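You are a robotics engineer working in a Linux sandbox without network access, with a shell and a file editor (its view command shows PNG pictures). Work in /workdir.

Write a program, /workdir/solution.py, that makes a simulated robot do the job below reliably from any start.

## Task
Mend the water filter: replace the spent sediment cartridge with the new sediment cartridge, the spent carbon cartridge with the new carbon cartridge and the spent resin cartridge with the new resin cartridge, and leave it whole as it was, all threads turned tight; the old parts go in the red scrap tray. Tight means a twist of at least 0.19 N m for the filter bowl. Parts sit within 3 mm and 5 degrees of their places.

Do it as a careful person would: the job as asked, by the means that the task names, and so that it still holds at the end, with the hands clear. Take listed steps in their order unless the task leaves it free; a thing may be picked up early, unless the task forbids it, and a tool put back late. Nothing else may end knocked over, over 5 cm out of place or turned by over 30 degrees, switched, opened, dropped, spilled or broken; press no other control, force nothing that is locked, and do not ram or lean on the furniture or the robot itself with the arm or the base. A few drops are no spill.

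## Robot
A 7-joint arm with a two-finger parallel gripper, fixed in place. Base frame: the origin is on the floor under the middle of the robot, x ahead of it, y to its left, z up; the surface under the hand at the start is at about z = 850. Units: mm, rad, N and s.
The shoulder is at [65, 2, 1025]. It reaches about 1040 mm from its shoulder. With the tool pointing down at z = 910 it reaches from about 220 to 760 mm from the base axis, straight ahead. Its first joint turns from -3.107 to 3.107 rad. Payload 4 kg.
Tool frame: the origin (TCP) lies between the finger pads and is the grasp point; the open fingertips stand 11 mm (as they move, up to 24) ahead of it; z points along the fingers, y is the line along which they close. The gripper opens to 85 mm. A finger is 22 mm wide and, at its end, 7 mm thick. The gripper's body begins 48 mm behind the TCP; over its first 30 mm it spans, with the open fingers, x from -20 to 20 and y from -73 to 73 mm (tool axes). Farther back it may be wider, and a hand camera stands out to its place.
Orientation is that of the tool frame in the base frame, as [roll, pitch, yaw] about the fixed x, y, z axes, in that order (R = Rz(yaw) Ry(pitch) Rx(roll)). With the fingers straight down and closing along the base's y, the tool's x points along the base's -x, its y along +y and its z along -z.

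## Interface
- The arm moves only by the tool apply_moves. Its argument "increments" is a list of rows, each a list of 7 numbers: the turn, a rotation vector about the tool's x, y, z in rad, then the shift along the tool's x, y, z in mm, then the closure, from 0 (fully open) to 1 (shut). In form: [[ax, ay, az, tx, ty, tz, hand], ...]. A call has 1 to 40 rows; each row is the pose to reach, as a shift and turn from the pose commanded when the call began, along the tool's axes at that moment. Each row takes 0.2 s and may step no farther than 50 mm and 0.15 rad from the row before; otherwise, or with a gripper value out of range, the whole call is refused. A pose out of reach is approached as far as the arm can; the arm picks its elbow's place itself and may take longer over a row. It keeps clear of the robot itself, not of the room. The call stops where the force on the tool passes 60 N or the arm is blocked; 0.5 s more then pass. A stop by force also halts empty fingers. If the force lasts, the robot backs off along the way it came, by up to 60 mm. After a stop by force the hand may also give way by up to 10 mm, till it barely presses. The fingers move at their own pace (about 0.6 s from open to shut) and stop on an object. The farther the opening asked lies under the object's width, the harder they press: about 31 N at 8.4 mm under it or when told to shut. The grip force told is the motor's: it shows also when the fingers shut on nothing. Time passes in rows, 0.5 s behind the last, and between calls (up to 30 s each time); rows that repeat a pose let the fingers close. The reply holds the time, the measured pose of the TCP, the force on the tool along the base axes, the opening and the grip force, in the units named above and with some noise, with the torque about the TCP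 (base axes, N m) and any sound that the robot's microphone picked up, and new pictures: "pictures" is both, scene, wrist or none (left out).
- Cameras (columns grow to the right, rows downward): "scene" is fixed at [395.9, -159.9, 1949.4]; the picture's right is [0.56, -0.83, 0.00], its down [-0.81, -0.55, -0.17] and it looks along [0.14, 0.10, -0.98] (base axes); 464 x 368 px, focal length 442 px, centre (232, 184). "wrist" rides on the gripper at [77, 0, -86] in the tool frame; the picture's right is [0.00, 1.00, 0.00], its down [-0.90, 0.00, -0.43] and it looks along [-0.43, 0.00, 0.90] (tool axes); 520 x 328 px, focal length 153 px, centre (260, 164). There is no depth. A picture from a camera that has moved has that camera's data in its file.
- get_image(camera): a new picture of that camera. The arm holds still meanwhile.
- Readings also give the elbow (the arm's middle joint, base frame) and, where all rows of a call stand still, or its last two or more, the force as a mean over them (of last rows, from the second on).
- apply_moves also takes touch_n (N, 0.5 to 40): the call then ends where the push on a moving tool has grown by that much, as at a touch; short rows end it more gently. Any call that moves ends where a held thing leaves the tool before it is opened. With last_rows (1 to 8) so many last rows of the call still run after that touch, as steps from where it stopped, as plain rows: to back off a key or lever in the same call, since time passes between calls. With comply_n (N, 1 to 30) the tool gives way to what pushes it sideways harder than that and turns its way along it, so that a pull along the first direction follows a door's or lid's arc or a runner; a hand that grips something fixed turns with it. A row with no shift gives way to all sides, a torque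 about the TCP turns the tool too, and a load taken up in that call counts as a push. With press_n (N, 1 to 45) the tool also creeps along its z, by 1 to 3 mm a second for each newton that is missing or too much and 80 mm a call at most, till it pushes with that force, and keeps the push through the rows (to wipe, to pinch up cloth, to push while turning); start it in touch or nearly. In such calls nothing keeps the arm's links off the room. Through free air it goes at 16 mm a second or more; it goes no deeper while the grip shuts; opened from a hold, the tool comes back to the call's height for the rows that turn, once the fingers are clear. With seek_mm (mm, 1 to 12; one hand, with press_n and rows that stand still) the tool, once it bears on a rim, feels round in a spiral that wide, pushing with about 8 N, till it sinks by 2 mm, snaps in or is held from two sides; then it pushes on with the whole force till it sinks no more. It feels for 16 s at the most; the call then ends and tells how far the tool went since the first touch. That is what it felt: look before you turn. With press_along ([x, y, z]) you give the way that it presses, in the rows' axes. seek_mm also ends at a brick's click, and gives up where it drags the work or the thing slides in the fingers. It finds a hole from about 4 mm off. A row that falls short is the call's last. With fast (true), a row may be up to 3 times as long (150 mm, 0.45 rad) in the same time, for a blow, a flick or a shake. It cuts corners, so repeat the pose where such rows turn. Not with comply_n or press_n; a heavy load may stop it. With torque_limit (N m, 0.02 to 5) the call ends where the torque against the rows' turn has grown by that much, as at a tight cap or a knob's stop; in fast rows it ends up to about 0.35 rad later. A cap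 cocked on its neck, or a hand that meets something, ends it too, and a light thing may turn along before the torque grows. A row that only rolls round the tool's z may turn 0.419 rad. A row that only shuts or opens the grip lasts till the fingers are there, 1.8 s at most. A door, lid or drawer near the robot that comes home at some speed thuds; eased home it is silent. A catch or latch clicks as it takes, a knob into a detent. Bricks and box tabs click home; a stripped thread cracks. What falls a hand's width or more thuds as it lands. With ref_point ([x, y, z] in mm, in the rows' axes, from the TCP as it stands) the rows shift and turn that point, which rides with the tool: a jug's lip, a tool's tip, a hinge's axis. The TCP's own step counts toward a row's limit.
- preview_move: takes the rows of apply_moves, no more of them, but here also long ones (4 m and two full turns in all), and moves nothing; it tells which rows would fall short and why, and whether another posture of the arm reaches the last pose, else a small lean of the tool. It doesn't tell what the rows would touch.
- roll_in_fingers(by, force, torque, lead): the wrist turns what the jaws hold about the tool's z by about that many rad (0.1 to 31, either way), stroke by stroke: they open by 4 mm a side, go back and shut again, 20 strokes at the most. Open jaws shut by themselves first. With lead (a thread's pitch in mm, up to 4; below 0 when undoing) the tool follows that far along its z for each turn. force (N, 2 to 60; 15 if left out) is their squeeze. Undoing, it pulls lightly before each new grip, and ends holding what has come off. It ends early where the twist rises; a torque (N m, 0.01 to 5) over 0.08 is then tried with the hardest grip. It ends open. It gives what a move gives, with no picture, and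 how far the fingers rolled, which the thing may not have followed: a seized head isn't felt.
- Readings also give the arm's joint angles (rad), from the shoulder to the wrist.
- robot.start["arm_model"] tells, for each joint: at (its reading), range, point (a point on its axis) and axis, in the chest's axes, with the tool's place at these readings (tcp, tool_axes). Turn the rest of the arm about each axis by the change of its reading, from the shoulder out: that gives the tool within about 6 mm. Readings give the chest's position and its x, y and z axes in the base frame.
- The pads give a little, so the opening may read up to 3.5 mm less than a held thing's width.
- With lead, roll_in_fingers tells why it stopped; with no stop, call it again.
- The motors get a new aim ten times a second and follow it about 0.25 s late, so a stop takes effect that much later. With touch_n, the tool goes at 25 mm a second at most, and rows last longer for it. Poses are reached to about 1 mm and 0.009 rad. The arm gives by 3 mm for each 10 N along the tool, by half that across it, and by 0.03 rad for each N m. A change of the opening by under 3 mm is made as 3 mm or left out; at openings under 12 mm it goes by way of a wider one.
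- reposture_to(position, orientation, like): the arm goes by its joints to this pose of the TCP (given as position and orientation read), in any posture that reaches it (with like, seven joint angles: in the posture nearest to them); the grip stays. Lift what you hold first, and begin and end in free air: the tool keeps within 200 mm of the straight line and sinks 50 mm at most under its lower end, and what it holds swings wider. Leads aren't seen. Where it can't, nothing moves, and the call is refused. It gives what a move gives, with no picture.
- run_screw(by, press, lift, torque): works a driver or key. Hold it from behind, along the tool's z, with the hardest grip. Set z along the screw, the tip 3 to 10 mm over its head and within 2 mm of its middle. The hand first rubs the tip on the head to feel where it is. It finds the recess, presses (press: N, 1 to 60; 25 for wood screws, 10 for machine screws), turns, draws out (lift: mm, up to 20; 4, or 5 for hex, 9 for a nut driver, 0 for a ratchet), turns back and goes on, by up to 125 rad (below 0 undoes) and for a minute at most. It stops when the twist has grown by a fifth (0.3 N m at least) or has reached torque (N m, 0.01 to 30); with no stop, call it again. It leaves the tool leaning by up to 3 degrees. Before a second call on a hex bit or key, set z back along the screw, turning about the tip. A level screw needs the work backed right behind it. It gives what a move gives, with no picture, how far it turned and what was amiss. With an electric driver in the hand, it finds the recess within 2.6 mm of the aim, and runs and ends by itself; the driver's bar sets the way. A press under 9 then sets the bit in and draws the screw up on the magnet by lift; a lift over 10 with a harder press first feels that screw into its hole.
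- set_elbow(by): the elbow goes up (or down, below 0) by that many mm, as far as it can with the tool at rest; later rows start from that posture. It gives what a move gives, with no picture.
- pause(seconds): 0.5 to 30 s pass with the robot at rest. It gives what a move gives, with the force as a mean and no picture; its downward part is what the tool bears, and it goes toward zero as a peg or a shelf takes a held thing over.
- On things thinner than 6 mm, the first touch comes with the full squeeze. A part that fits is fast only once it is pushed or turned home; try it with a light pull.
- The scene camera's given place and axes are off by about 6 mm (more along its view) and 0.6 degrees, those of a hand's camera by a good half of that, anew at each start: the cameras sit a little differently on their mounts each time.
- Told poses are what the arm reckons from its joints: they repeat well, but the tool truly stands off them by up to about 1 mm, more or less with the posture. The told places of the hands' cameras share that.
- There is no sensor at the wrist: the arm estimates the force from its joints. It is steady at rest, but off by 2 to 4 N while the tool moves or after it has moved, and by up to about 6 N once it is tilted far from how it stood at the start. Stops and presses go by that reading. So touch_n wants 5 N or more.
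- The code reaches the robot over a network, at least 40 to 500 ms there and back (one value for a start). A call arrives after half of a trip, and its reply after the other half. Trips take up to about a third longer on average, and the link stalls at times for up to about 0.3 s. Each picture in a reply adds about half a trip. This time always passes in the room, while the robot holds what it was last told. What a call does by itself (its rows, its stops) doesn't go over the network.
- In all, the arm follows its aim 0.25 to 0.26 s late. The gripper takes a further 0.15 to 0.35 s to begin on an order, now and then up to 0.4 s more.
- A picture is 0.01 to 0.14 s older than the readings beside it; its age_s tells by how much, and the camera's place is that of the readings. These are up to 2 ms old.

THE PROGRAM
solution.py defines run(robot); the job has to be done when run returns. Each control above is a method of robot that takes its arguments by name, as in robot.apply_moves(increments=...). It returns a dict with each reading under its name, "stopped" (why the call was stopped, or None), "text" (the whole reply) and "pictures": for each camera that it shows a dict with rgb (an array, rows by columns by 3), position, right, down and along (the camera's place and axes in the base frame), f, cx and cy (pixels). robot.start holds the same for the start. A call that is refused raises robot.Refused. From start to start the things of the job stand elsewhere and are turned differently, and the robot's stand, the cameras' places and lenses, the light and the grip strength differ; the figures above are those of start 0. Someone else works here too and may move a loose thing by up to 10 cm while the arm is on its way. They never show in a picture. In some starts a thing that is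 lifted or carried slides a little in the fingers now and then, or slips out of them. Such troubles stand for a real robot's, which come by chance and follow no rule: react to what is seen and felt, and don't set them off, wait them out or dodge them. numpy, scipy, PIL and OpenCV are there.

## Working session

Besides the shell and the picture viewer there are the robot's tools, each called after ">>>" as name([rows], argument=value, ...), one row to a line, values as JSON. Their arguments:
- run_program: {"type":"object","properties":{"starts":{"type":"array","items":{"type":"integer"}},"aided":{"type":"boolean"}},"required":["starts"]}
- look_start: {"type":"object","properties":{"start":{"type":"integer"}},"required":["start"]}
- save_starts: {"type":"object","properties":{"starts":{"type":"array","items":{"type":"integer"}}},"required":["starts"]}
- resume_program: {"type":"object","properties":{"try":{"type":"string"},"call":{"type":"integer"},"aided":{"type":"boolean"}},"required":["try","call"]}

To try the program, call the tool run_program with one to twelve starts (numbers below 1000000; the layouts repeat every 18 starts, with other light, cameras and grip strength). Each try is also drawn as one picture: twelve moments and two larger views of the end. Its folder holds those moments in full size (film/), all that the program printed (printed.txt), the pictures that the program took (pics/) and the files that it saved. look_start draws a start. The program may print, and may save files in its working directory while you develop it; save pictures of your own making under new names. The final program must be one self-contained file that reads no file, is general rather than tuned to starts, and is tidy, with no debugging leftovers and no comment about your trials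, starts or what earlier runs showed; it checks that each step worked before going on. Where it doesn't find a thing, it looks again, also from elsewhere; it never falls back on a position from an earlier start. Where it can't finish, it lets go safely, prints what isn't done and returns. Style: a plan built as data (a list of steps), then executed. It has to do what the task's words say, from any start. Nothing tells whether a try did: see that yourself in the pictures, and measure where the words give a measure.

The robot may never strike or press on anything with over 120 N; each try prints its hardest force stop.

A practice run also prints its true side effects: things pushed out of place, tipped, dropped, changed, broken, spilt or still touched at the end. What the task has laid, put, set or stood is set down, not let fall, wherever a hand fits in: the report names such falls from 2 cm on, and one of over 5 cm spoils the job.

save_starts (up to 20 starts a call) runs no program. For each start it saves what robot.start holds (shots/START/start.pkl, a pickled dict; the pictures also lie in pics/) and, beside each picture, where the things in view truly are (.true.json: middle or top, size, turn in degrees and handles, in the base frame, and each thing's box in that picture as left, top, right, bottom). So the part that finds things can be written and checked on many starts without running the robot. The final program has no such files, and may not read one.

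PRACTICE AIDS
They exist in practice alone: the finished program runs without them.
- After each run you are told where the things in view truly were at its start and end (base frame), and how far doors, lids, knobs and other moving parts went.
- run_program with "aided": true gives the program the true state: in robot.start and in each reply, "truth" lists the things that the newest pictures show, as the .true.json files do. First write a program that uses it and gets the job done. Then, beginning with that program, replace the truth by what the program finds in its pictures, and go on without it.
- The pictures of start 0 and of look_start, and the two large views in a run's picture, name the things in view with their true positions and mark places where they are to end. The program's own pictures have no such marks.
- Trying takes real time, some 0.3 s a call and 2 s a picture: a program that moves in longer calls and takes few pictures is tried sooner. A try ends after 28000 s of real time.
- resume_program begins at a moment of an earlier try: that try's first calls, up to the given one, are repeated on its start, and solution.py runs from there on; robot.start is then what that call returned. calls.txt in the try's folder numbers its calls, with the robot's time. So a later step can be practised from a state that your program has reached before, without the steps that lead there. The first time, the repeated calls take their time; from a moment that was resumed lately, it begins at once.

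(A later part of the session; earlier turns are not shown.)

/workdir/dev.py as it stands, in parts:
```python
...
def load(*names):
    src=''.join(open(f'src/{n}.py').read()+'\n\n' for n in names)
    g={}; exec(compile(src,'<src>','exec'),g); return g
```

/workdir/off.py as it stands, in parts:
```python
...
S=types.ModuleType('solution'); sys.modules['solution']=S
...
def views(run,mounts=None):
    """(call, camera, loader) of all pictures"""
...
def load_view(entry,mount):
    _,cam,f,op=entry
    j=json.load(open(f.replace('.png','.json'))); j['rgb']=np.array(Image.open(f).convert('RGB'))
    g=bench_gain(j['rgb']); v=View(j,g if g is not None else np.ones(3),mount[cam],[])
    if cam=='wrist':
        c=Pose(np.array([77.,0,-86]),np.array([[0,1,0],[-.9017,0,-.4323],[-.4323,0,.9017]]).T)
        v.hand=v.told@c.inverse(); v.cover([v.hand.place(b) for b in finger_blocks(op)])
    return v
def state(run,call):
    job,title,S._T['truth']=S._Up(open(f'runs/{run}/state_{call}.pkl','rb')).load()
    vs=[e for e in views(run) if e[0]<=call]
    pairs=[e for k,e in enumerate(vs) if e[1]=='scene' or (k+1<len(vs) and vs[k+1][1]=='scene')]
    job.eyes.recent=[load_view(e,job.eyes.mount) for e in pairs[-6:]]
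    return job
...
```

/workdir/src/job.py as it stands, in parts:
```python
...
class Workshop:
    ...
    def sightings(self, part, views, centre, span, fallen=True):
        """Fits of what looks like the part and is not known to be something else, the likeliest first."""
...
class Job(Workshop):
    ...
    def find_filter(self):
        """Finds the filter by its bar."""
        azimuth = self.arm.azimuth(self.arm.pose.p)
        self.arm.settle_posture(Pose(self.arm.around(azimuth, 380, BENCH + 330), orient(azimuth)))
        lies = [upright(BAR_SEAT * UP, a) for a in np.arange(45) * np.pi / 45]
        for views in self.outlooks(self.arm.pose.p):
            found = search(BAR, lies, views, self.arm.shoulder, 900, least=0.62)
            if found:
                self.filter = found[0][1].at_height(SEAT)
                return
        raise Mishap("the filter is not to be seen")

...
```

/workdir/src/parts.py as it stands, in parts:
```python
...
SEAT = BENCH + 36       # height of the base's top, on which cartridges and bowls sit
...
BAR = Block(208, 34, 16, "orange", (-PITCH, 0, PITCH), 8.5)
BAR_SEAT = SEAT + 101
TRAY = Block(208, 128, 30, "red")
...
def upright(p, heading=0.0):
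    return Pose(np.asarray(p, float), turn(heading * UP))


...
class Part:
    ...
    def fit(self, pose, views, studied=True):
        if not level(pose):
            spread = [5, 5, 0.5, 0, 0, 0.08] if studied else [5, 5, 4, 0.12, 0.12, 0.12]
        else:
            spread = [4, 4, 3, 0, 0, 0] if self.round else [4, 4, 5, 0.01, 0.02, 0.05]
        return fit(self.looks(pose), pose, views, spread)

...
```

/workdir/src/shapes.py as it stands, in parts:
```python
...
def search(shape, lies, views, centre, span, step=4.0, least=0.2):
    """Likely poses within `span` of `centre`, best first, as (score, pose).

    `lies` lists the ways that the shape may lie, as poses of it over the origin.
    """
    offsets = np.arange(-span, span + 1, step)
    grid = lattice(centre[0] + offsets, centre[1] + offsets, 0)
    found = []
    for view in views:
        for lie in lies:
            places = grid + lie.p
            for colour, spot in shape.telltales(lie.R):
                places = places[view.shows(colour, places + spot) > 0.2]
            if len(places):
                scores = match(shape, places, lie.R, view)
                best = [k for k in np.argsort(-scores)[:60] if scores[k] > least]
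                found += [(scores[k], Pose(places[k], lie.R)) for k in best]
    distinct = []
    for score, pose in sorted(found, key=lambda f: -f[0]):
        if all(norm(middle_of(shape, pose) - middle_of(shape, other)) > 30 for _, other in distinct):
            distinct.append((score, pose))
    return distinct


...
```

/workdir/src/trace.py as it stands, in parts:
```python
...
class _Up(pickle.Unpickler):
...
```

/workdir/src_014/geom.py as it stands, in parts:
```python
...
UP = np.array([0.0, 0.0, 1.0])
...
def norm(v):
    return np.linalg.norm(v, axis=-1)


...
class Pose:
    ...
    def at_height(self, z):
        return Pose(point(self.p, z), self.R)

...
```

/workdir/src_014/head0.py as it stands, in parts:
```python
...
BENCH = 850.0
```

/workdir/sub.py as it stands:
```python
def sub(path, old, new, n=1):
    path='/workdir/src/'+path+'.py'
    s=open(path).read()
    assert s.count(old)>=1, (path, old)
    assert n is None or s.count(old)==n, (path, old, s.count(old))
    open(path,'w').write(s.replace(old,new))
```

```bash
cd /workdir && cat > t12.py <<'E'
from off import *
for run,lo,hi in (('015_start3',30,42),('015_start8',30,38),('015_start12',30,38)):
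    job=state(run,18); job.bar.pose=None; print(run)
    for e in views(run):
        if lo<e[0]<hi:
            t=time.time(); print(e[:2],end=''); job.sightings(job.bar,[load_view(e,job.eyes.mount)],job.arm.shoulder,920)
    print('%.1fs'%(time.time()-t))
S._LOG=open('/dev/null','w')
import glob
for run in sorted(os.path.basename(r) for r in glob.glob('runs/01[34]_*')):
    if not os.path.exists(f'runs/{run}/state_15.pkl'): continue
    try: job,_,truth=S._Up(open(f'runs/{run}/state_15.pkl','rb')).load()
    except Exception as e: print(run,e); continue
    V=views(run); out=[]
    lies=[upright(BAR_SEAT*UP,a) for a in np.arange(45)*np.pi/45]; tl=[upright(BENCH*UP,a) for a in np.arange(30)*np.pi/30]
    for e in V[:4]:
        v=load_view(e,{'wrist':np.zeros(6),'scene':np.zeros(6)})
        f=search(BAR,lies,[v],job.arm.shoulder,900,least=.2); g=search(TRAY,tl,[v],job.filter.p,600,step=6,least=.2)
        out.append(' '.join('%.2f%s'%(s,'' if norm((p.p-job.filter.p)[:2])<30 else 'x') for s,p in f[:2])+' T'+' '.join('%.2f'%s for s,p in g[:1]))
    print(run[4:],' | '.join(out))
E
python3 t12.py 2>&1 | cut -c1-165 | sed 's/TRUE.*//; s/   0.0 sightings steady bar//'
```

```text
015_start3
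(33, 'wrist') | 1.00/1.00 [420 -26 866][-0.8 -0.6 0.0] | 0.63/0.84 [437 -48 867][-0.8 -0.6 0.0] | 0.53/0.71 [397 5 866][-0.8 -0.6 0.0] TRU
(35, 'wrist') | 1.00/1.00 [420 -29 867][0.8 0.6 -0.1] | 0.62/0.82 [440 -55 867][-0.8 -0.6 0.1] | 0.56/0.76 [396 4 867][0.8 0.6 -0.1] 
(36, 'scene') | 0.90/0.92 [423 -27 868][0.8 0.6 0.1] | 0.59/0.76 [449 -63 866][0.8 0.6 0.1] | 0.58/0.80 [404 -1 867][-0.8 -0.6 -0.1] 
(38, 'wrist') | 0.99/1.00 [421 -29 867][0.8 0.6 -0.1] | 0.63/0.83 [402 -3 867][0.8 0.6 -0.1] | 0.59/0.80 [444 -60 867][-0.8 -0.6 0.1] 
(39, 'scene') | 0.75/0.81 [437 -46 866][-0.8 -0.6 -0.1] | 0.57/0.79 [419 -22 867][-0.8 -0.6 -0.1] | 0.57/0.73 [452 -68 868][0.8 0.6 0.1] T
(41, 'wrist') | 0.99/0.99 [422 -28 867][0.8 0.6 -0.1] | 0.65/0.84 [436 -48 867][-0.8 -0.6 0.0] | 0.50/0.70 [455 -73 867][-0.8 -0.6 0.0] TR
5.8s
015_start8
(33, 'wrist') | 0.70/0.81 [595 -239 869][-0.1 0.9 0.4] | 0.47/0.60 [565 -243 869][0.2 -0.9 -0.3] | 0.45/0.73 [682 -403 869][-1.0 0.1 0.0] 
(35, 'wrist') | 0.60/0.80 [570 -250 868][-0.1 1.0 -0.1] | 0.60/0.69 [598 -244 867][-0.1 1.0 0.0] | 0.47/0.67 [598 -239 860] 
(36, 'scene') | 0.78/0.91 [595 -239 869][-0.1 0.9 0.4] | 0.56/0.80 [626 -235 867][0.1 -0.9 -0.3] | 0.49/0.63 [595 -239 860] 
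6.0s
015_start12
(33, 'wrist') | 0.90/1.00 [713 -163 877][0.0 0.2 1.0] | 0.47/0.68 [714 -164 865] | 0.43/0.58 [695 -188 868][0.5 -0.4 0.8] 
(35, 'wrist') | 0.86/0.90 [719 -166 867][0.7 -0.7 -0.2] | 0.66/0.75 [731 -164 848] | 0.55/0.69 [697 -194 869][0.8 -0.6 -0.2] 
(36, 'scene') | 0.61/0.87 [716 -156 854] | 0.49/0.75 [718 -160 877][-0.2 -0.3 0.9] | 0.42/0.58 [605 -324 867][1.0 -0.2 0.0] 
6.5s
start1 0.85 0.45x T0.97 | 1.00 0.48x T1.00 | 0.93 0.50 T1.00 | 1.00 0.48x T1.00
start11 0.60 0.42x T0.84 | 0.82 0.46x T1.00 | 0.77 0.52 T0.95 | 0.64 0.39x T1.00
start13 0.97 0.45x T0.93 | 0.88 0.56x T1.00 | 1.00 0.45x T1.00 | 0.35x 0.29x T1.00
start15 0.41x 0.35x T0.99 | 1.00 0.49 T1.00 | 1.00 0.50x T1.00 | 1.00 0.48 T1.00
start16 0.99 0.50x T1.00 | 0.99 0.49 T1.00 | 0.99 0.48x T1.00 | 0.98 0.49 T1.00
start2 0.97 0.52x T0.68 | 1.00 0.50x T1.00 | 0.99 0.46x T1.00 | 0.40x 0.37x T1.00
start4 0.97 0.43x T1.00 | 0.99 0.40x T1.00 | 0.99 0.50x T1.00 | 0.52 0.44x T0.57
start5 0.98 0.45x T1.00 | 0.98 0.46x T1.00 | 0.99 0.44x T1.00 | 0.98 0.46x T1.00
start6 0.89 0.49x T0.87 | 0.99 0.49x T1.00 | 0.98 0.50x T0.97 | 0.99 0.49x T1.00
start7 0.56x 0.51x T1.00 | 1.00 0.50 T1.00 | 0.96 0.48 T1.00 | 1.00 0.50 T1.00
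start8 0.92 0.50 T0.75 | 1.00 0.50 T1.00 | 1.00 0.50 T1.00 | 1.00 0.50 T1.00
start9 0.84 0.49x T0.98 | 0.87 0.43x T1.00 | 0.91 0.46x T0.97 | 0.87 0.43x T1.00
```

```bash
cd /workdir && python3 - <<'E'
from sub import sub
sub('job','''            found = search(BAR, lies, views, self.arm.shoulder, 900, least=0.62)
            if found:
                self.filter = found[0][1].at_height(SEAT)
                return
''','''            for view in views:
                for _, pose in search(BAR, lies, [view], self.arm.shoulder, 900, least=0.6)[:1]:
                    if self.bar.fit(pose, [view]).support > 0.65:
                        self.filter = pose.at_height(SEAT)
                        return
''')
E
python3 build.py drop
cat > dsum.py <<'E'
"""dsum.py NNN [starts]: the story of each drop"""
import sys,glob,re
for run in sorted(glob.glob(f'runs/{sys.argv[1]}*'),key=lambda r:int(r.split('start')[1])):
    if len(sys.argv)>2 and run.split('start')[1] not in sys.argv[2:]: continue
    out=[]; on=False; step=None
    for l in open(run+'/log.txt'):
        w=l.split()
        if len(w)<2: continue
        t='%d'%float(w[0])
        if w[1]=='step':
            s=l[18:].split('@')[0]
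            if s!=step: on=False
            step=s
        if w[1]=='mishap':
            if 'DROP' in l or 'slipped' in l: on=True; out.append(f'\n  {t} DROP {step[:22]}:')
            else: out.append(f'{t} !{" ".join(w[2:])[:34]}!' if on else f'\n  {t} !{" ".join(w[2:])[:50]}!')
        if 'MOVED' in l and 'tray' not in l: out.append('MV('+' '.join(w[3:]).split('[')[0].split()[-1][:6]+' '+w[-1]+' ['+l.split('[')[2].split(']')[0]+'])')
        if not on: continue
        if w[1]=='nudge': out.append(f'{t} nudge{w[-2]}/{w[-1]}')
        if w[1]=='grasp': out.append(f'{t} g'+re.search(r' (\d+|inf) ',l[7:]).group(1))
        if w[1]=='place': out.append(w[-1] if 'None' not in l else 'noplace')
        if w[1]=='bore': out.append('bore%.2f/%.2f'%(float(w[2]),float(w[3])))
        if 'heard' in l and 'thud' in l: out.append(f'{t} thud')
        if 'blocked' in l or '60 N' in l: out.append(f'{t} BLOCK')
    print(run[5:],*out)
E
```

```text
1961 lines
```

>>> run_program(starts=[1,13,3,5,8,9,12,17], aided=true)

```text
start 1: the program ran to its end; ended at 635 s after 365 calls; force stops 0; side effects: wfilter old sediment was dropped, not set down; wfilter bar was dropped, not set down; wfilter bowl was dropped, not set down; picture: runs/016_start1/film.png
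truly, at the start (base frame, mm): water filter base middle [608.0, -132.0, 876.0], turned -80.0 degrees; new sediment cartridge middle [658.0, 72.0, 896.0], turned 55.0 degrees; new carbon cartridge middle [487.0, 180.0, 896.0], turned -141.0 degrees; new resin cartridge middle [665.0, 179.0, 896.0], turned -61.0 degrees; steady bar middle [608.0, -132.0, 995.0], turned -80.0 degrees; filter bowl middle [594.0, -51.0, 943.0], turned -80.0 degrees; filter bowl middle [608.0, -132.0, 943.0], turned -80.0 degrees; filter bowl middle [622.0, -212.0, 943.0], turned -80.0 degrees; spent sediment cartridge middle [594.0, -51.0, 932.0], turned -80.0 degrees; spent carbon cartridge middle [608.0, -132.0, 932.0], turned -80.0 degrees; spent resin cartridge middle [622.0, -212.0, 932.0], turned -80.0 degrees; red scrap tray top [606.0, -406.0, 854.0], turned -76.0 degrees; toilet roll middle [285.0, -60.0, 900.0], turned -77.0 degrees; empty shampoo bottle middle [385.0, -240.0, 907.0], turned -93.0 degrees; guest soap middle [285.0, 140.0, 862.0], turned -88.0 degrees; amber shade middle [345.0, 260.0, 857.0], turned -89.0 degrees
truly, at the end (base frame, mm): water filter base middle [608.0, -132.0, 876.0], turned -80.0 degrees; new sediment cartridge middle [594.0, -51.0, 932.0], turned 20.0 degrees; new carbon cartridge middle [487.0, 180.0, 896.0], turned -141.0 degrees; new resin cartridge middle [665.0, 179.0, 896.0], turned -61.0 degrees; steady bar middle [608.0, -131.0, 995.0], turned -81.0 degrees; filter bowl middle [594.0, -51.0, 943.0], turned -27.0 degrees; filter bowl middle [608.0, -132.0, 943.0], turned -80.0 degrees; filter bowl middle [622.0, -212.0, 943.0], turned -80.0 degrees; spent sediment cartridge middle [591.0, -349.0, 873.0], turned 104.0 degrees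; spent carbon cartridge middle [608.0, -132.0, 932.0], turned -80.0 degrees; spent resin cartridge middle [622.0, -212.0, 932.0], turned -80.0 degrees; red scrap tray top [606.0, -406.0, 854.0], turned -76.0 degrees; empty shampoo bottle middle [385.0, -240.0, 907.0], turned -93.0 degrees; toilet roll middle [285.0, -60.0, 900.0], turned -77.0 degrees; nail lamp start button middle [767.0, -151.0, 958.0], slid to -0.0 (shut 0.0, open 3.0); guest soap middle [285.0, 140.0, 862.0], turned -88.0 degrees
truly, parts that move: nail lamp start button slides from 0 (shut) to 3 (open) mm: -0 at the start, -0 to -0 on the way, -0 at the end; uv sanitizer lid turns from 0 (shut) to 105 (open) degrees: -0 at the start, -0 to -0 on the way, -0 at the end; battery tester button slides from 0 (shut) to 3 (open) mm: -0 at the start, -0 to -0 on the way, -0 at the end; saturday lid of the weekly pill box turns from 0 (shut) to 120 (open) degrees: -0 at the start, -0 to -0 on the way, -0 at the end; uv sanitizer start button slides from 0 (shut) to 3 (open) mm: -0 at the start, -0 to -0 on the way, -0 at the end
take the steady bar off: TEST DROP ('bar', False)
unscrew the sediment bowl and stand it aside: TEST DROP ('bowl', False)
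put the spent sediment cartridge in the scrap tray: TEST DROP ('spent', False)
put the spent sediment cartridge in the scrap tray: the spent sediment cartridge is not where it was
put the sediment bowl back: TEST DROP ('bowl', True)
The filter is mended.

start 13: the program ran to its end; ended at 910 s after 458 calls; force stops 0; side effects: wfilter bowl was dropped, not set down; wfilter bar was dropped, not set down; wfilter new sediment was dropped, not set down; picture: runs/016_start13/film.png
truly, at the start (base frame, mm): water filter base middle [508.0, -51.0, 876.0], turned -87.0 degrees; new sediment cartridge middle [665.0, 228.0, 896.0], turned -23.0 degrees; new carbon cartridge middle [585.0, 361.0, 901.0], turned -176.0 degrees; new resin cartridge middle [488.0, 328.0, 896.0], turned -69.0 degrees; steady bar middle [508.0, -51.0, 995.0], turned -87.0 degrees; filter bowl middle [504.0, 31.0, 943.0], turned -87.0 degrees; filter bowl middle [508.0, -51.0, 943.0], turned -87.0 degrees; filter bowl middle [513.0, -133.0, 943.0], turned -87.0 degrees; spent sediment cartridge middle [504.0, 31.0, 932.0], turned -87.0 degrees; spent carbon cartridge middle [508.0, -51.0, 932.0], turned -87.0 degrees; spent resin cartridge middle [513.0, -133.0, 932.0], turned -87.0 degrees; red scrap tray top [621.0, -310.0, 854.0], turned -91.0 degrees; toilet roll middle [285.0, 40.0, 900.0], turned -77.0 degrees; guest soap middle [285.0, 240.0, 862.0], turned -88.0 degrees; empty shampoo bottle middle [385.0, -140.0, 907.0], turned -93.0 degrees; amber shade middle [345.0, 360.0, 857.0], turned -89.0 degrees
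truly, at the end (base frame, mm): water filter base middle [508.0, -51.0, 876.0], turned -87.0 degrees; new sediment cartridge middle [503.0, 32.0, 932.0], turned -166.0 degrees; new carbon cartridge middle [585.0, 361.0, 901.0], turned -176.0 degrees; new resin cartridge middle [488.0, 328.0, 896.0], turned -69.0 degrees; steady bar middle [508.0, -51.0, 995.0], turned -87.0 degrees; filter bowl middle [503.0, 31.0, 943.0], turned -10.0 degrees; filter bowl middle [508.0, -51.0, 943.0], turned -87.0 degrees; filter bowl middle [512.0, -132.0, 943.0], turned -87.0 degrees; spent sediment cartridge middle [602.0, -244.0, 900.0], turned -115.0 degrees; red scrap tray top [621.0, -310.0, 854.0], turned -91.0 degrees; empty shampoo bottle middle [385.0, -158.0, 907.0], turned -88.0 degrees; toilet roll middle [284.0, 40.0, 900.0], turned -76.0 degrees; nail lamp start button middle [767.0, -51.0, 958.0], slid to -0.0 (shut 0.0, open 3.0); nail lamp middle [800.0, -15.0, 903.0], turned -90.0 degrees; red scrap tray middle [621.0, -310.0, 865.0], turned -91.0 degrees
truly, parts that move: nail lamp start button slides from 0 (shut) to 3 (open) mm: -0 at the start, -0 to -0 on the way, -0 at the end; uv sanitizer lid turns from 0 (shut) to 105 (open) degrees: -0 at the start, -0 to -0 on the way, -0 at the end; uv sanitizer start button slides from 0 (shut) to 3 (open) mm: -0 at the start, -0 to -0 on the way, -0 at the end; battery tester button slides from 0 (shut) to 3 (open) mm: -0 at the start, -0 to -0 on the way, -0 at the end; saturday lid of the weekly pill box turns from 0 (shut) to 120 (open) degrees: -0 at the start, -0 to -0 on the way, -0 at the end
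unscrew the sediment bowl and stand it aside: TEST DROP ('bowl', False)
seat the new sediment cartridge: TEST DROP ('new', True)
put the sediment bowl back: TEST DROP ('bowl', True)
put the steady bar back: TEST DROP ('bar', True)
The filter is mended.

start 3: the program ran to its end; ended at 640 s after 354 calls; force stops 0; side effects: wfilter new resin was dropped, not set down; wfilter bowl was dropped, not set down; wfilter bar was dropped, not set down; picture: runs/016_start3/film.png
truly, at the start (base frame, mm): water filter base middle [587.0, -41.0, 876.0], turned -63.0 degrees; new sediment cartridge middle [688.0, 230.0, 896.0], turned 49.0 degrees; new carbon cartridge middle [668.0, 302.0, 896.0], turned -34.0 degrees; new resin cartridge middle [488.0, 231.0, 896.0], turned 86.0 degrees; steady bar middle [587.0, -41.0, 995.0], turned -63.0 degrees; filter bowl middle [549.0, 32.0, 943.0], turned -63.0 degrees; filter bowl middle [587.0, -41.0, 943.0], turned -63.0 degrees; filter bowl middle [625.0, -114.0, 943.0], turned -63.0 degrees; spent sediment cartridge middle [549.0, 32.0, 932.0], turned -63.0 degrees; spent carbon cartridge middle [587.0, -41.0, 932.0], turned -63.0 degrees; spent resin cartridge middle [625.0, -114.0, 932.0], turned -63.0 degrees; red scrap tray top [621.0, -314.0, 854.0], turned -102.0 degrees; empty shampoo bottle middle [385.0, -140.0, 907.0], turned -93.0 degrees; toilet roll middle [285.0, 40.0, 900.0], turned -77.0 degrees
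truly, at the end (base frame, mm): water filter base middle [587.0, -41.0, 876.0], turned -63.0 degrees; new sediment cartridge middle [688.0, 230.0, 896.0], turned 49.0 degrees; new carbon cartridge middle [668.0, 302.0, 896.0], turned -34.0 degrees; new resin cartridge middle [624.0, -114.0, 932.0], turned 85.0 degrees; steady bar middle [587.0, -41.0, 995.0], turned -63.0 degrees; filter bowl middle [549.0, 32.0, 943.0], turned -63.0 degrees; filter bowl middle [587.0, -41.0, 943.0], turned -63.0 degrees; filter bowl middle [624.0, -114.0, 943.0], turned -69.0 degrees; spent sediment cartridge middle [549.0, 32.0, 932.0], turned -63.0 degrees; spent carbon cartridge middle [587.0, -41.0, 932.0], turned -63.0 degrees; spent resin cartridge middle [613.0, -247.0, 900.0], turned -66.0 degrees; red scrap tray top [621.0, -314.0, 854.0], turned -102.0 degrees; empty shampoo bottle middle [385.0, -140.0, 907.0], turned -93.0 degrees; toilet roll middle [285.0, 40.0, 900.0], turned -77.0 degrees; nail lamp start button middle [767.0, -51.0, 958.0], slid to -0.0 (shut 0.0, open 3.0); nail lamp middle [800.0, -15.0, 903.0], turned -90.0 degrees
truly, parts that move: nail lamp start button slides from 0 (shut) to 3 (open) mm: -0 at the start, -0 to -0 on the way, -0 at the end; uv sanitizer lid turns from 0 (shut) to 105 (open) degrees: -0 at the start, -0 to -0 on the way, -0 at the end; uv sanitizer start button slides from 0 (shut) to 3 (open) mm: -0 at the start, -0 to -0 on the way, -0 at the end; saturday lid of the weekly pill box turns from 0 (shut) to 120 (open) degrees: -0 at the start, -0 to -0 on the way, -0 at the end
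take the steady bar off: TEST DROP ('bar', False)
put the spent resin cartridge in the scrap tray: TEST DROP ('spent', False)
seat the new resin cartridge: TEST DROP ('new', True)
put the resin bowl back: TEST DROP ('bowl', True)
put the steady bar back: TEST DROP ('bar', True)
The filter is mended.

start 5: the program ran to its end; ended at 395 s after 258 calls; force stops 0; side effects: wfilter bowl is still touched; picture: runs/016_start5/film.png
truly, at the start (base frame, mm): water filter base middle [636.0, -47.0, 876.0], turned -100.0 degrees; new sediment cartridge middle [664.0, 179.0, 896.0], turned 104.0 degrees; new carbon cartridge middle [496.0, 164.0, 901.0], turned -96.0 degrees; new resin cartridge middle [656.0, 321.0, 896.0], turned 143.0 degrees; steady bar middle [636.0, -47.0, 995.0], turned -100.0 degrees; filter bowl middle [650.0, 34.0, 943.0], turned -100.0 degrees; filter bowl middle [636.0, -47.0, 943.0], turned -100.0 degrees; filter bowl middle [621.0, -127.0, 943.0], turned -100.0 degrees; spent sediment cartridge middle [650.0, 34.0, 932.0], turned -100.0 degrees; spent carbon cartridge middle [636.0, -47.0, 932.0], turned -100.0 degrees; spent resin cartridge middle [621.0, -127.0, 932.0], turned -100.0 degrees; red scrap tray top [590.0, -356.0, 854.0], turned -67.0 degrees; toilet roll middle [285.0, -10.0, 900.0], turned -77.0 degrees; guest soap middle [285.0, 190.0, 862.0], turned -88.0 degrees; empty shampoo bottle middle [385.0, -190.0, 907.0], turned -93.0 degrees; new cartridge tray middle [505.0, 242.0, 854.0], turned -96.0 degrees
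truly, at the end (base frame, mm): water filter base middle [636.0, -46.0, 876.0], turned -100.0 degrees; new sediment cartridge middle [664.0, 179.0, 896.0], turned 104.0 degrees; new carbon cartridge middle [496.0, 164.0, 901.0], turned -96.0 degrees; new resin cartridge middle [656.0, 321.0, 896.0], turned 143.0 degrees; steady bar middle [468.0, -132.0, 858.0], turned -49.0 degrees; filter bowl middle [409.0, 56.0, 1059.0], turned -147.0 degrees; filter bowl middle [636.0, -46.0, 943.0], turned -100.0 degrees; filter bowl middle [622.0, -127.0, 943.0], turned -100.0 degrees; spent sediment cartridge middle [650.0, 34.0, 932.0], turned -100.0 degrees; spent carbon cartridge middle [636.0, -46.0, 932.0], turned -100.0 degrees; spent resin cartridge middle [622.0, -127.0, 932.0], turned -100.0 degrees; red scrap tray top [590.0, -356.0, 854.0], turned -67.0 degrees; toilet roll middle [285.0, -10.0, 900.0], turned -77.0 degrees; empty shampoo bottle middle [382.0, -192.0, 907.0], turned -93.0 degrees; guest soap middle [285.0, 190.0, 862.0], turned -88.0 degrees; new cartridge tray middle [505.0, 242.0, 854.0], turned -96.0 degrees
truly, parts that move: nail lamp start button slides from 0 (shut) to 3 (open) mm: -0 at the start, -0 to -0 on the way, -0 at the end; uv sanitizer lid turns from 0 (shut) to 105 (open) degrees: -0 at the start, -0 to -0 on the way, -0 at the end; battery tester button slides from 0 (shut) to 3 (open) mm: -0 at the start, -0 to -0 on the way, -0 at the end
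unscrew the sediment bowl and stand it aside: TEST DROP ('bowl', False)
unscrew the sediment bowl and stand it aside: there is no way to put the sediment bowl down
unscrew the sediment bowl and stand it aside: there is no way to put the sediment bowl down
unscrew the sediment bowl and stand it aside: there is no way to put the sediment bowl down
unscrew the sediment bowl and stand it aside: there is no way to put the sediment bowl down
unscrew the sediment bowl and stand it aside: there is no way to put the sediment bowl down
unscrew the sediment bowl and stand it aside: there is no way to put the sediment bowl down
unscrew the sediment bowl and stand it aside: there is no way to put the sediment bowl down
let go safely: there is no way to put the sediment bowl down
let go safely: there is no way to put the sediment bowl down
let go safely: there is no way to put the sediment bowl down
Not done: unscrew the sediment bowl and stand it aside; put the spent sediment cartridge in the scrap tray; seat the new sediment cartridge; put the sediment bowl back; screw the sediment bowl tight; put the steady bar back; take the hand clear

start 8: the program ran to its end; ended at 502 s after 302 calls; force stops 0; side effects: spare brush head tipped; spare brush head was pushed out of place; picture: runs/016_start8/film.png
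truly, at the start (base frame, mm): water filter base middle [566.0, -97.0, 876.0], turned -106.0 degrees; new sediment cartridge middle [548.0, 317.0, 901.0], turned -36.0 degrees; new carbon cartridge middle [685.0, 150.0, 896.0], turned 27.0 degrees; new resin cartridge middle [494.0, 123.0, 896.0], turned 74.0 degrees; steady bar middle [566.0, -97.0, 995.0], turned -106.0 degrees; filter bowl middle [589.0, -18.0, 943.0], turned -106.0 degrees; filter bowl middle [566.0, -97.0, 943.0], turned -106.0 degrees; filter bowl middle [543.0, -176.0, 943.0], turned -106.0 degrees; spent sediment cartridge middle [589.0, -18.0, 932.0], turned -106.0 degrees; spent carbon cartridge middle [566.0, -97.0, 932.0], turned -106.0 degrees; spent resin cartridge middle [543.0, -176.0, 932.0], turned -106.0 degrees; red scrap tray top [605.0, -365.0, 854.0], turned -95.0 degrees; toilet roll middle [285.0, -10.0, 900.0], turned -77.0 degrees; guest soap middle [285.0, 190.0, 862.0], turned -88.0 degrees; empty shampoo bottle middle [385.0, -190.0, 907.0], turned -93.0 degrees; amber shade middle [345.0, 310.0, 857.0], turned -89.0 degrees
truly, at the end (base frame, mm): 
truly, parts that move: nail lamp start button slides from 0 (shut) to 3 (open) mm: -0 at the start, -0 to -0 on the way, -0 at the end; uv sanitizer lid turns from 0 (shut) to 105 (open) degrees: -0 at the start, -0 to -0 on the way, -0 at the end; uv sanitizer start button slides from 0 (shut) to 3 (open) mm: -0 at the start, -0 to -0 on the way, -0 at the end
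take the steady bar off: TEST DROP ('bar', False)
seat the new sediment cartridge: TEST DROP ('new', True)
seat the new sediment cartridge: the arm was stopped in row 2: the arm was blocked (hand on something outside); the commanded pose is now the measured one
seat the new sediment cartridge: the arm was stopped in row 2: the arm was blocked (hand on something outside); the commanded pose is now the measured one
seat the new sediment cartridge: the arm was stopped in row 2: the arm was blocked (hand on something outside); the commanded pose is now the measured one
seat the new sediment cartridge: the arm was stopped in row 2: the arm was blocked (hand on something outside); the commanded pose is now the measured one
seat the new sediment cartridge: the arm was stopped in row 2: the arm was blocked (hand on something outside); the commanded pose is now the measured one
seat the new sediment cartridge: the arm was stopped in row 2: the arm was blocked (hand on something outside); the commanded pose is now the measured one
seat the new sediment cartridge: the arm was stopped in row 2: the arm was blocked (hand on something outside); the commanded pose is now the measured one
Not done: seat the new sediment cartridge; put the sediment bowl back; screw the sediment bowl tight; put the steady bar back; take the hand clear

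start 9: the program ran to its end; ended at 813 s after 431 calls; force stops 0; side effects: none; picture: runs/016_start9/film.png
truly, at the start (base frame, mm): water filter base middle [532.0, 49.0, 876.0], turned -105.0 degrees; new sediment cartridge middle [664.0, 292.0, 896.0], turned -152.0 degrees; new carbon cartridge middle [665.0, 424.0, 896.0], turned 0.0 degrees; new resin cartridge middle [540.0, 342.0, 901.0], turned -44.0 degrees; steady bar middle [532.0, 49.0, 995.0], turned -105.0 degrees; filter bowl middle [553.0, 128.0, 943.0], turned -105.0 degrees; filter bowl middle [532.0, 49.0, 943.0], turned -105.0 degrees; filter bowl middle [511.0, -31.0, 943.0], turned -105.0 degrees; spent sediment cartridge middle [553.0, 128.0, 932.0], turned -105.0 degrees; spent carbon cartridge middle [532.0, 49.0, 932.0], turned -105.0 degrees; spent resin cartridge middle [511.0, -31.0, 932.0], turned -105.0 degrees; red scrap tray top [626.0, -234.0, 854.0], turned -100.0 degrees; toilet roll middle [285.0, 90.0, 900.0], turned -77.0 degrees; empty shampoo bottle middle [385.0, -90.0, 907.0], turned -93.0 degrees
truly, at the end (base frame, mm): water filter base middle [531.0, 48.0, 876.0], turned -105.0 degrees; new sediment cartridge middle [664.0, 292.0, 896.0], turned -152.0 degrees; new carbon cartridge middle [665.0, 424.0, 896.0], turned 0.0 degrees; steady bar middle [531.0, 49.0, 995.0], turned -105.0 degrees; filter bowl middle [552.0, 128.0, 943.0], turned -105.0 degrees; filter bowl middle [531.0, 48.0, 943.0], turned -105.0 degrees; filter bowl middle [509.0, -31.0, 943.0], turned -50.0 degrees; spent resin cartridge middle [628.0, -299.0, 873.0], turned 82.0 degrees; red scrap tray top [626.0, -235.0, 854.0], turned -100.0 degrees; empty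 shampoo bottle middle [385.0, -90.0, 907.0], turned -93.0 degrees; toilet roll middle [285.0, 90.0, 900.0], turned -77.0 degrees; nail lamp start button middle [767.0, -1.0, 958.0], slid to -0.0 (shut 0.0, open 3.0); guest soap middle [285.0, 290.0, 862.0], turned -88.0 degrees; nail lamp middle [800.0, 35.0, 903.0], turned -90.0 degrees
truly, parts that move: nail lamp start button slides from 0 (shut) to 3 (open) mm: -0 at the start, -0 to -0 on the way, -0 at the end; saturday lid of the weekly pill box turns from 0 (shut) to 120 (open) degrees: -0 at the start, -0 to -0 on the way, -0 at the end; friday lid of the weekly pill box turns from 0 (shut) to 120 (open) degrees: -0 at the start, -0 to -0 on the way, -0 at the end; thursday lid of the weekly pill box turns from 0 (shut) to 120 (open) degrees: -0 at the start, -0 to -0 on the way, -0 at the end; uv sanitizer lid turns from 0 (shut) to 105 (open) degrees: -0 at the start, -0 to -0 on the way, -0 at the end; uv sanitizer start button slides from 0 (shut) to 3 (open) mm: -0 at the start, -0 to -0 on the way, -0 at the end; toothbrush button slides from 0 (shut) to 3 (open) mm: -0 at the start, -0 to -0 on the way, -0 at the end
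unscrew the resin bowl and stand it aside: it slipped out of the fingers
put the spent resin cartridge in the scrap tray: TEST DROP ('spent', False)
put the spent resin cartridge in the scrap tray: the spent resin cartridge is not where it was
put the resin bowl back: TEST DROP ('bowl', True)
The filter is mended.

start 12: the program ran to its end; ended at 896 s after 444 calls; force stops 0; side effects: none; picture: runs/016_start12/film.png
truly, at the start (base frame, mm): water filter base middle [682.0, -50.0, 876.0], turned -130.0 degrees; new sediment cartridge middle [593.0, 203.0, 896.0], turned -36.0 degrees; new carbon cartridge middle [587.0, 323.0, 896.0], turned 63.0 degrees; new resin cartridge middle [765.0, 188.0, 896.0], turned 22.0 degrees; steady bar middle [682.0, -50.0, 995.0], turned -130.0 degrees; filter bowl middle [736.0, 13.0, 943.0], turned -130.0 degrees; filter bowl middle [682.0, -50.0, 943.0], turned -130.0 degrees; filter bowl middle [629.0, -112.0, 943.0], turned -130.0 degrees; spent sediment cartridge middle [736.0, 13.0, 932.0], turned -130.0 degrees; spent carbon cartridge middle [682.0, -50.0, 932.0], turned -130.0 degrees; spent resin cartridge middle [629.0, -112.0, 932.0], turned -130.0 degrees; red scrap tray top [675.0, -316.0, 854.0], turned -99.0 degrees; empty shampoo bottle middle [485.0, -140.0, 907.0], turned -93.0 degrees; toilet roll middle [385.0, 40.0, 900.0], turned -77.0 degrees; red scrap tray middle [675.0, -316.0, 865.0], turned -99.0 degrees
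truly, at the end (base frame, mm): water filter base middle [682.0, -47.0, 876.0], turned -132.0 degrees; new sediment cartridge middle [737.0, 14.0, 932.0], turned -57.0 degrees; new carbon cartridge middle [587.0, 323.0, 896.0], turned 63.0 degrees; new resin cartridge middle [765.0, 188.0, 896.0], turned 22.0 degrees; steady bar middle [682.0, -47.0, 995.0], turned 49.0 degrees; filter bowl middle [736.0, 14.0, 943.0], turned -62.0 degrees; filter bowl middle [682.0, -47.0, 943.0], turned -132.0 degrees; filter bowl middle [627.0, -109.0, 943.0], turned -132.0 degrees; spent sediment cartridge middle [663.0, -249.0, 900.0], turned -149.0 degrees; spent carbon cartridge middle [682.0, -48.0, 932.0], turned -132.0 degrees; spent resin cartridge middle [628.0, -109.0, 932.0], turned -131.0 degrees; red scrap tray top [675.0, -316.0, 854.0], turned -99.0 degrees; toilet roll middle [385.0, 40.0, 900.0], turned -77.0 degrees; empty shampoo bottle middle [475.0, -140.0, 907.0], turned -105.0 degrees; guest soap middle [385.0, 240.0, 862.0], turned -88.0 degrees
truly, parts that move: nail lamp start button slides from 0 (shut) to 3 (open) mm: -0 at the start, -0 to -0 on the way, -0 at the end; uv sanitizer start button slides from 0 (shut) to 3 (open) mm: -0 at the start, -0 to -0 on the way, -0 at the end; uv sanitizer lid turns from 0 (shut) to 105 (open) degrees: -0 at the start, -0 to -0 on the way, -0 at the end; saturday lid of the weekly pill box turns from 0 (shut) to 120 (open) degrees: -0 at the start, -0 to -0 on the way, -0 at the end
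take the steady bar off: TEST DROP ('bar', False)
unscrew the sediment bowl and stand it aside: TEST DROP ('bowl', False)
put the spent sediment cartridge in the scrap tray: TEST DROP ('spent', False)
put the sediment bowl back: TEST DROP ('bowl', True)
put the sediment bowl back: the sediment bowl is not where it was
put the steady bar back: TEST DROP ('bar', True)
The filter is mended.

start 17: the program ran to its end; ended at 780 s after 370 calls; force stops 0; side effects: wfilter old resin was dropped, not set down; wfilter bar was dropped, not set down; wfilter bowl was dropped, not set down; picture: runs/016_start17/film.png
truly, at the start (base frame, mm): water filter base middle [550.0, -104.0, 876.0], turned -88.0 degrees; new sediment cartridge middle [723.0, 109.0, 896.0], turned -77.0 degrees; new carbon cartridge middle [710.0, 326.0, 896.0], turned 26.0 degrees; new resin cartridge middle [718.0, 230.0, 896.0], turned -142.0 degrees; steady bar middle [550.0, -104.0, 995.0], turned -88.0 degrees; filter bowl middle [548.0, -22.0, 943.0], turned -88.0 degrees; filter bowl middle [550.0, -104.0, 943.0], turned -88.0 degrees; filter bowl middle [553.0, -186.0, 943.0], turned -88.0 degrees; spent sediment cartridge middle [548.0, -22.0, 932.0], turned -88.0 degrees; spent carbon cartridge middle [550.0, -104.0, 932.0], turned -88.0 degrees; spent resin cartridge middle [553.0, -186.0, 932.0], turned -88.0 degrees; red scrap tray top [625.0, -373.0, 854.0], turned -89.0 degrees; toilet roll middle [335.0, -10.0, 900.0], turned -77.0 degrees; guest soap middle [335.0, 190.0, 862.0], turned -88.0 degrees; empty shampoo bottle middle [435.0, -190.0, 907.0], turned -93.0 degrees; amber shade middle [395.0, 310.0, 857.0], turned -89.0 degrees
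truly, at the end (base frame, mm): water filter base middle [550.0, -104.0, 876.0], turned -88.0 degrees; new sediment cartridge middle [723.0, 109.0, 896.0], turned -77.0 degrees; new carbon cartridge middle [710.0, 326.0, 896.0], turned 26.0 degrees; new resin cartridge middle [553.0, -186.0, 932.0], turned 178.0 degrees; steady bar middle [551.0, -104.0, 995.0], turned -89.0 degrees; filter bowl middle [548.0, -22.0, 943.0], turned -88.0 degrees; filter bowl middle [550.0, -104.0, 943.0], turned -88.0 degrees; filter bowl middle [553.0, -185.0, 943.0], turned 62.0 degrees; spent sediment cartridge middle [548.0, -22.0, 932.0], turned -88.0 degrees; spent resin cartridge middle [601.0, -393.0, 873.0], turned 19.0 degrees; red scrap tray top [625.0, -373.0, 854.0], turned -89.0 degrees; empty shampoo bottle middle [435.0, -190.0, 907.0], turned -93.0 degrees; toilet roll middle [335.0, -10.0, 900.0], turned -77.0 degrees; nail lamp start button middle [817.0, -101.0, 958.0], slid to -0.0 (shut 0.0, open 3.0); guest soap middle [335.0, 190.0, 862.0], turned -88.0 degrees
truly, parts that move: nail lamp start button slides from 0 (shut) to 3 (open) mm: -0 at the start, -0 to -0 on the way, -0 at the end; uv sanitizer lid turns from 0 (shut) to 105 (open) degrees: -0 at the start, -0 to -0 on the way, -0 at the end; uv sanitizer start button slides from 0 (shut) to 3 (open) mm: -0 at the start, -0 to -0 on the way, -0 at the end; battery tester button slides from 0 (shut) to 3 (open) mm: -0 at the start, -0 to -0 on the way, -0 at the end
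take the steady bar off: TEST DROP ('bar', False)
unscrew the resin bowl and stand it aside: TEST DROP ('bowl', False)
put the spent resin cartridge in the scrap tray: TEST DROP ('spent', False)
put the resin bowl back: TEST DROP ('bowl', True)
put the steady bar back: TEST DROP ('bar', True)
The filter is mended.
```

```bash
cd /workdir; python3 dsum.py 016 | cut -c1-330
```

```text
016_start1 
  45 DROP take the steady bar of: 
  178 DROP unscrew the sediment b: 209 g50 OnBench 
  268 DROP put the spent sediment: MV(bar 0 [-10 2 0]) bore0.88/1.19 295 g65 307 !the spent sediment cartridge is no! bore1.02/0.87 334 g150 InTray 
  410 DROP put the sediment bowl : 436 g237 OnBench 479 g0 OnFilter
016_start3 
  49 DROP take the steady bar of: 
  217 DROP put the spent resin ca: 247 g30 InTray 
  301 DROP seat the new resin car: 321 g83 OnFilter 
  370 DROP put the resin bowl bac: 400 g191 OnBench 437 g0 OnFilter 
  582 DROP put the steady bar bac: 604 g12 OnFilter
016_start5 MV(bottle 0 [-2 -2 0]) 
  167 DROP unscrew the sediment b: 193 g344 LaidOnBench LaidOnBench LaidOnBench LaidOnBench 270 !there is no way to put the sedimen! LaidOnBench LaidOnBench LaidOnBench LaidOnBench 336 !there is no way to put the sedimen! LaidOnBench LaidOnBench LaidOnBench LaidOnBench 385 !there is no way to put the sedimen! 387 !there is no wa
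  391 !there is no way to put the sediment bowl down! 
  393 !there is no way to put the sediment bowl down! 
  395 !there is no way to put the sediment bowl down!
016_start8 
  48 DROP take the steady bar of: 83 g157 OnBench 
  293 DROP seat the new sediment : bore0.58/0.74 321 g406 334 BLOCK 334 !the arm was stopped in row 2: the ! 334 BLOCK bore0.60/0.79 348 g402 361 BLOCK 361 !the arm was stopped in row 2: the ! 361 BLOCK bore0.44/0.75 375 g397 389 BLOCK 389 !the arm was stopped in row 2: the ! 389 BLOCK bore0.57/0.83 402 g402 416 BLOCK 416 !the a
016_start9 
  181 DROP unscrew the resin bowl: 206 g23 OnBench 
  296 DROP put the spent resin ca: bore0.88/1.03 334 g70 340 !the spent resin cartridge is not w! bore0.88/0.74 376 ginf 376 nudge40.0/14.0 bore0.88/0.72 410 ginf 410 nudge40.0/14.0 bore1.00/0.87 445 g93 InTray 
  568 DROP put the resin bowl bac: 598 g244 OnBench 640 g0 OnFilter
016_start12 
  54 DROP take the steady bar of: 94 g74 OnBench 
  267 DROP unscrew the sediment b: 298 g83 OnBench 
  372 DROP put the spent sediment: 403 g41 InTray 
  502 DROP put the sediment bowl : MV(bottle 0 [-10 0 0]) 533 g323 LaidOnBench 576 g18 580 !the sediment bowl is not where it ! 609 g200 OnBench 659 g18 OnFilter 
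  824 DROP put the steady bar bac: 853 g15 OnFilter
016_start13 
  200 DROP unscrew the sediment b: 241 g328 LaidOnBench 298 g39 OnBench 
  407 DROP seat the new sediment : bore1.04/0.54 435 g348 LaidOnBench bore1.07/0.88 494 g202 OnBench 544 g0 OnFilter 
  603 DROP put the sediment bowl : 633 g200 MV(bottle 0 [0 -18 0]) OnBench 676 g0 OnFilter 
  835 DROP put the steady bar bac: 865 g16 OnFilter
016_start17 
  54 DROP take the steady bar of: 
  212 DROP unscrew the resin bowl: 243 g52 OnBench OnBench OnBench 
  339 DROP put the spent resin ca: 
  448 DROP put the resin bowl bac: 477 g197 OnBench 528 g0 OnFilter MV(bar 0 [34 -1 0]) 
  704 DROP put the steady bar bac: 736 g16 OnFilter
```

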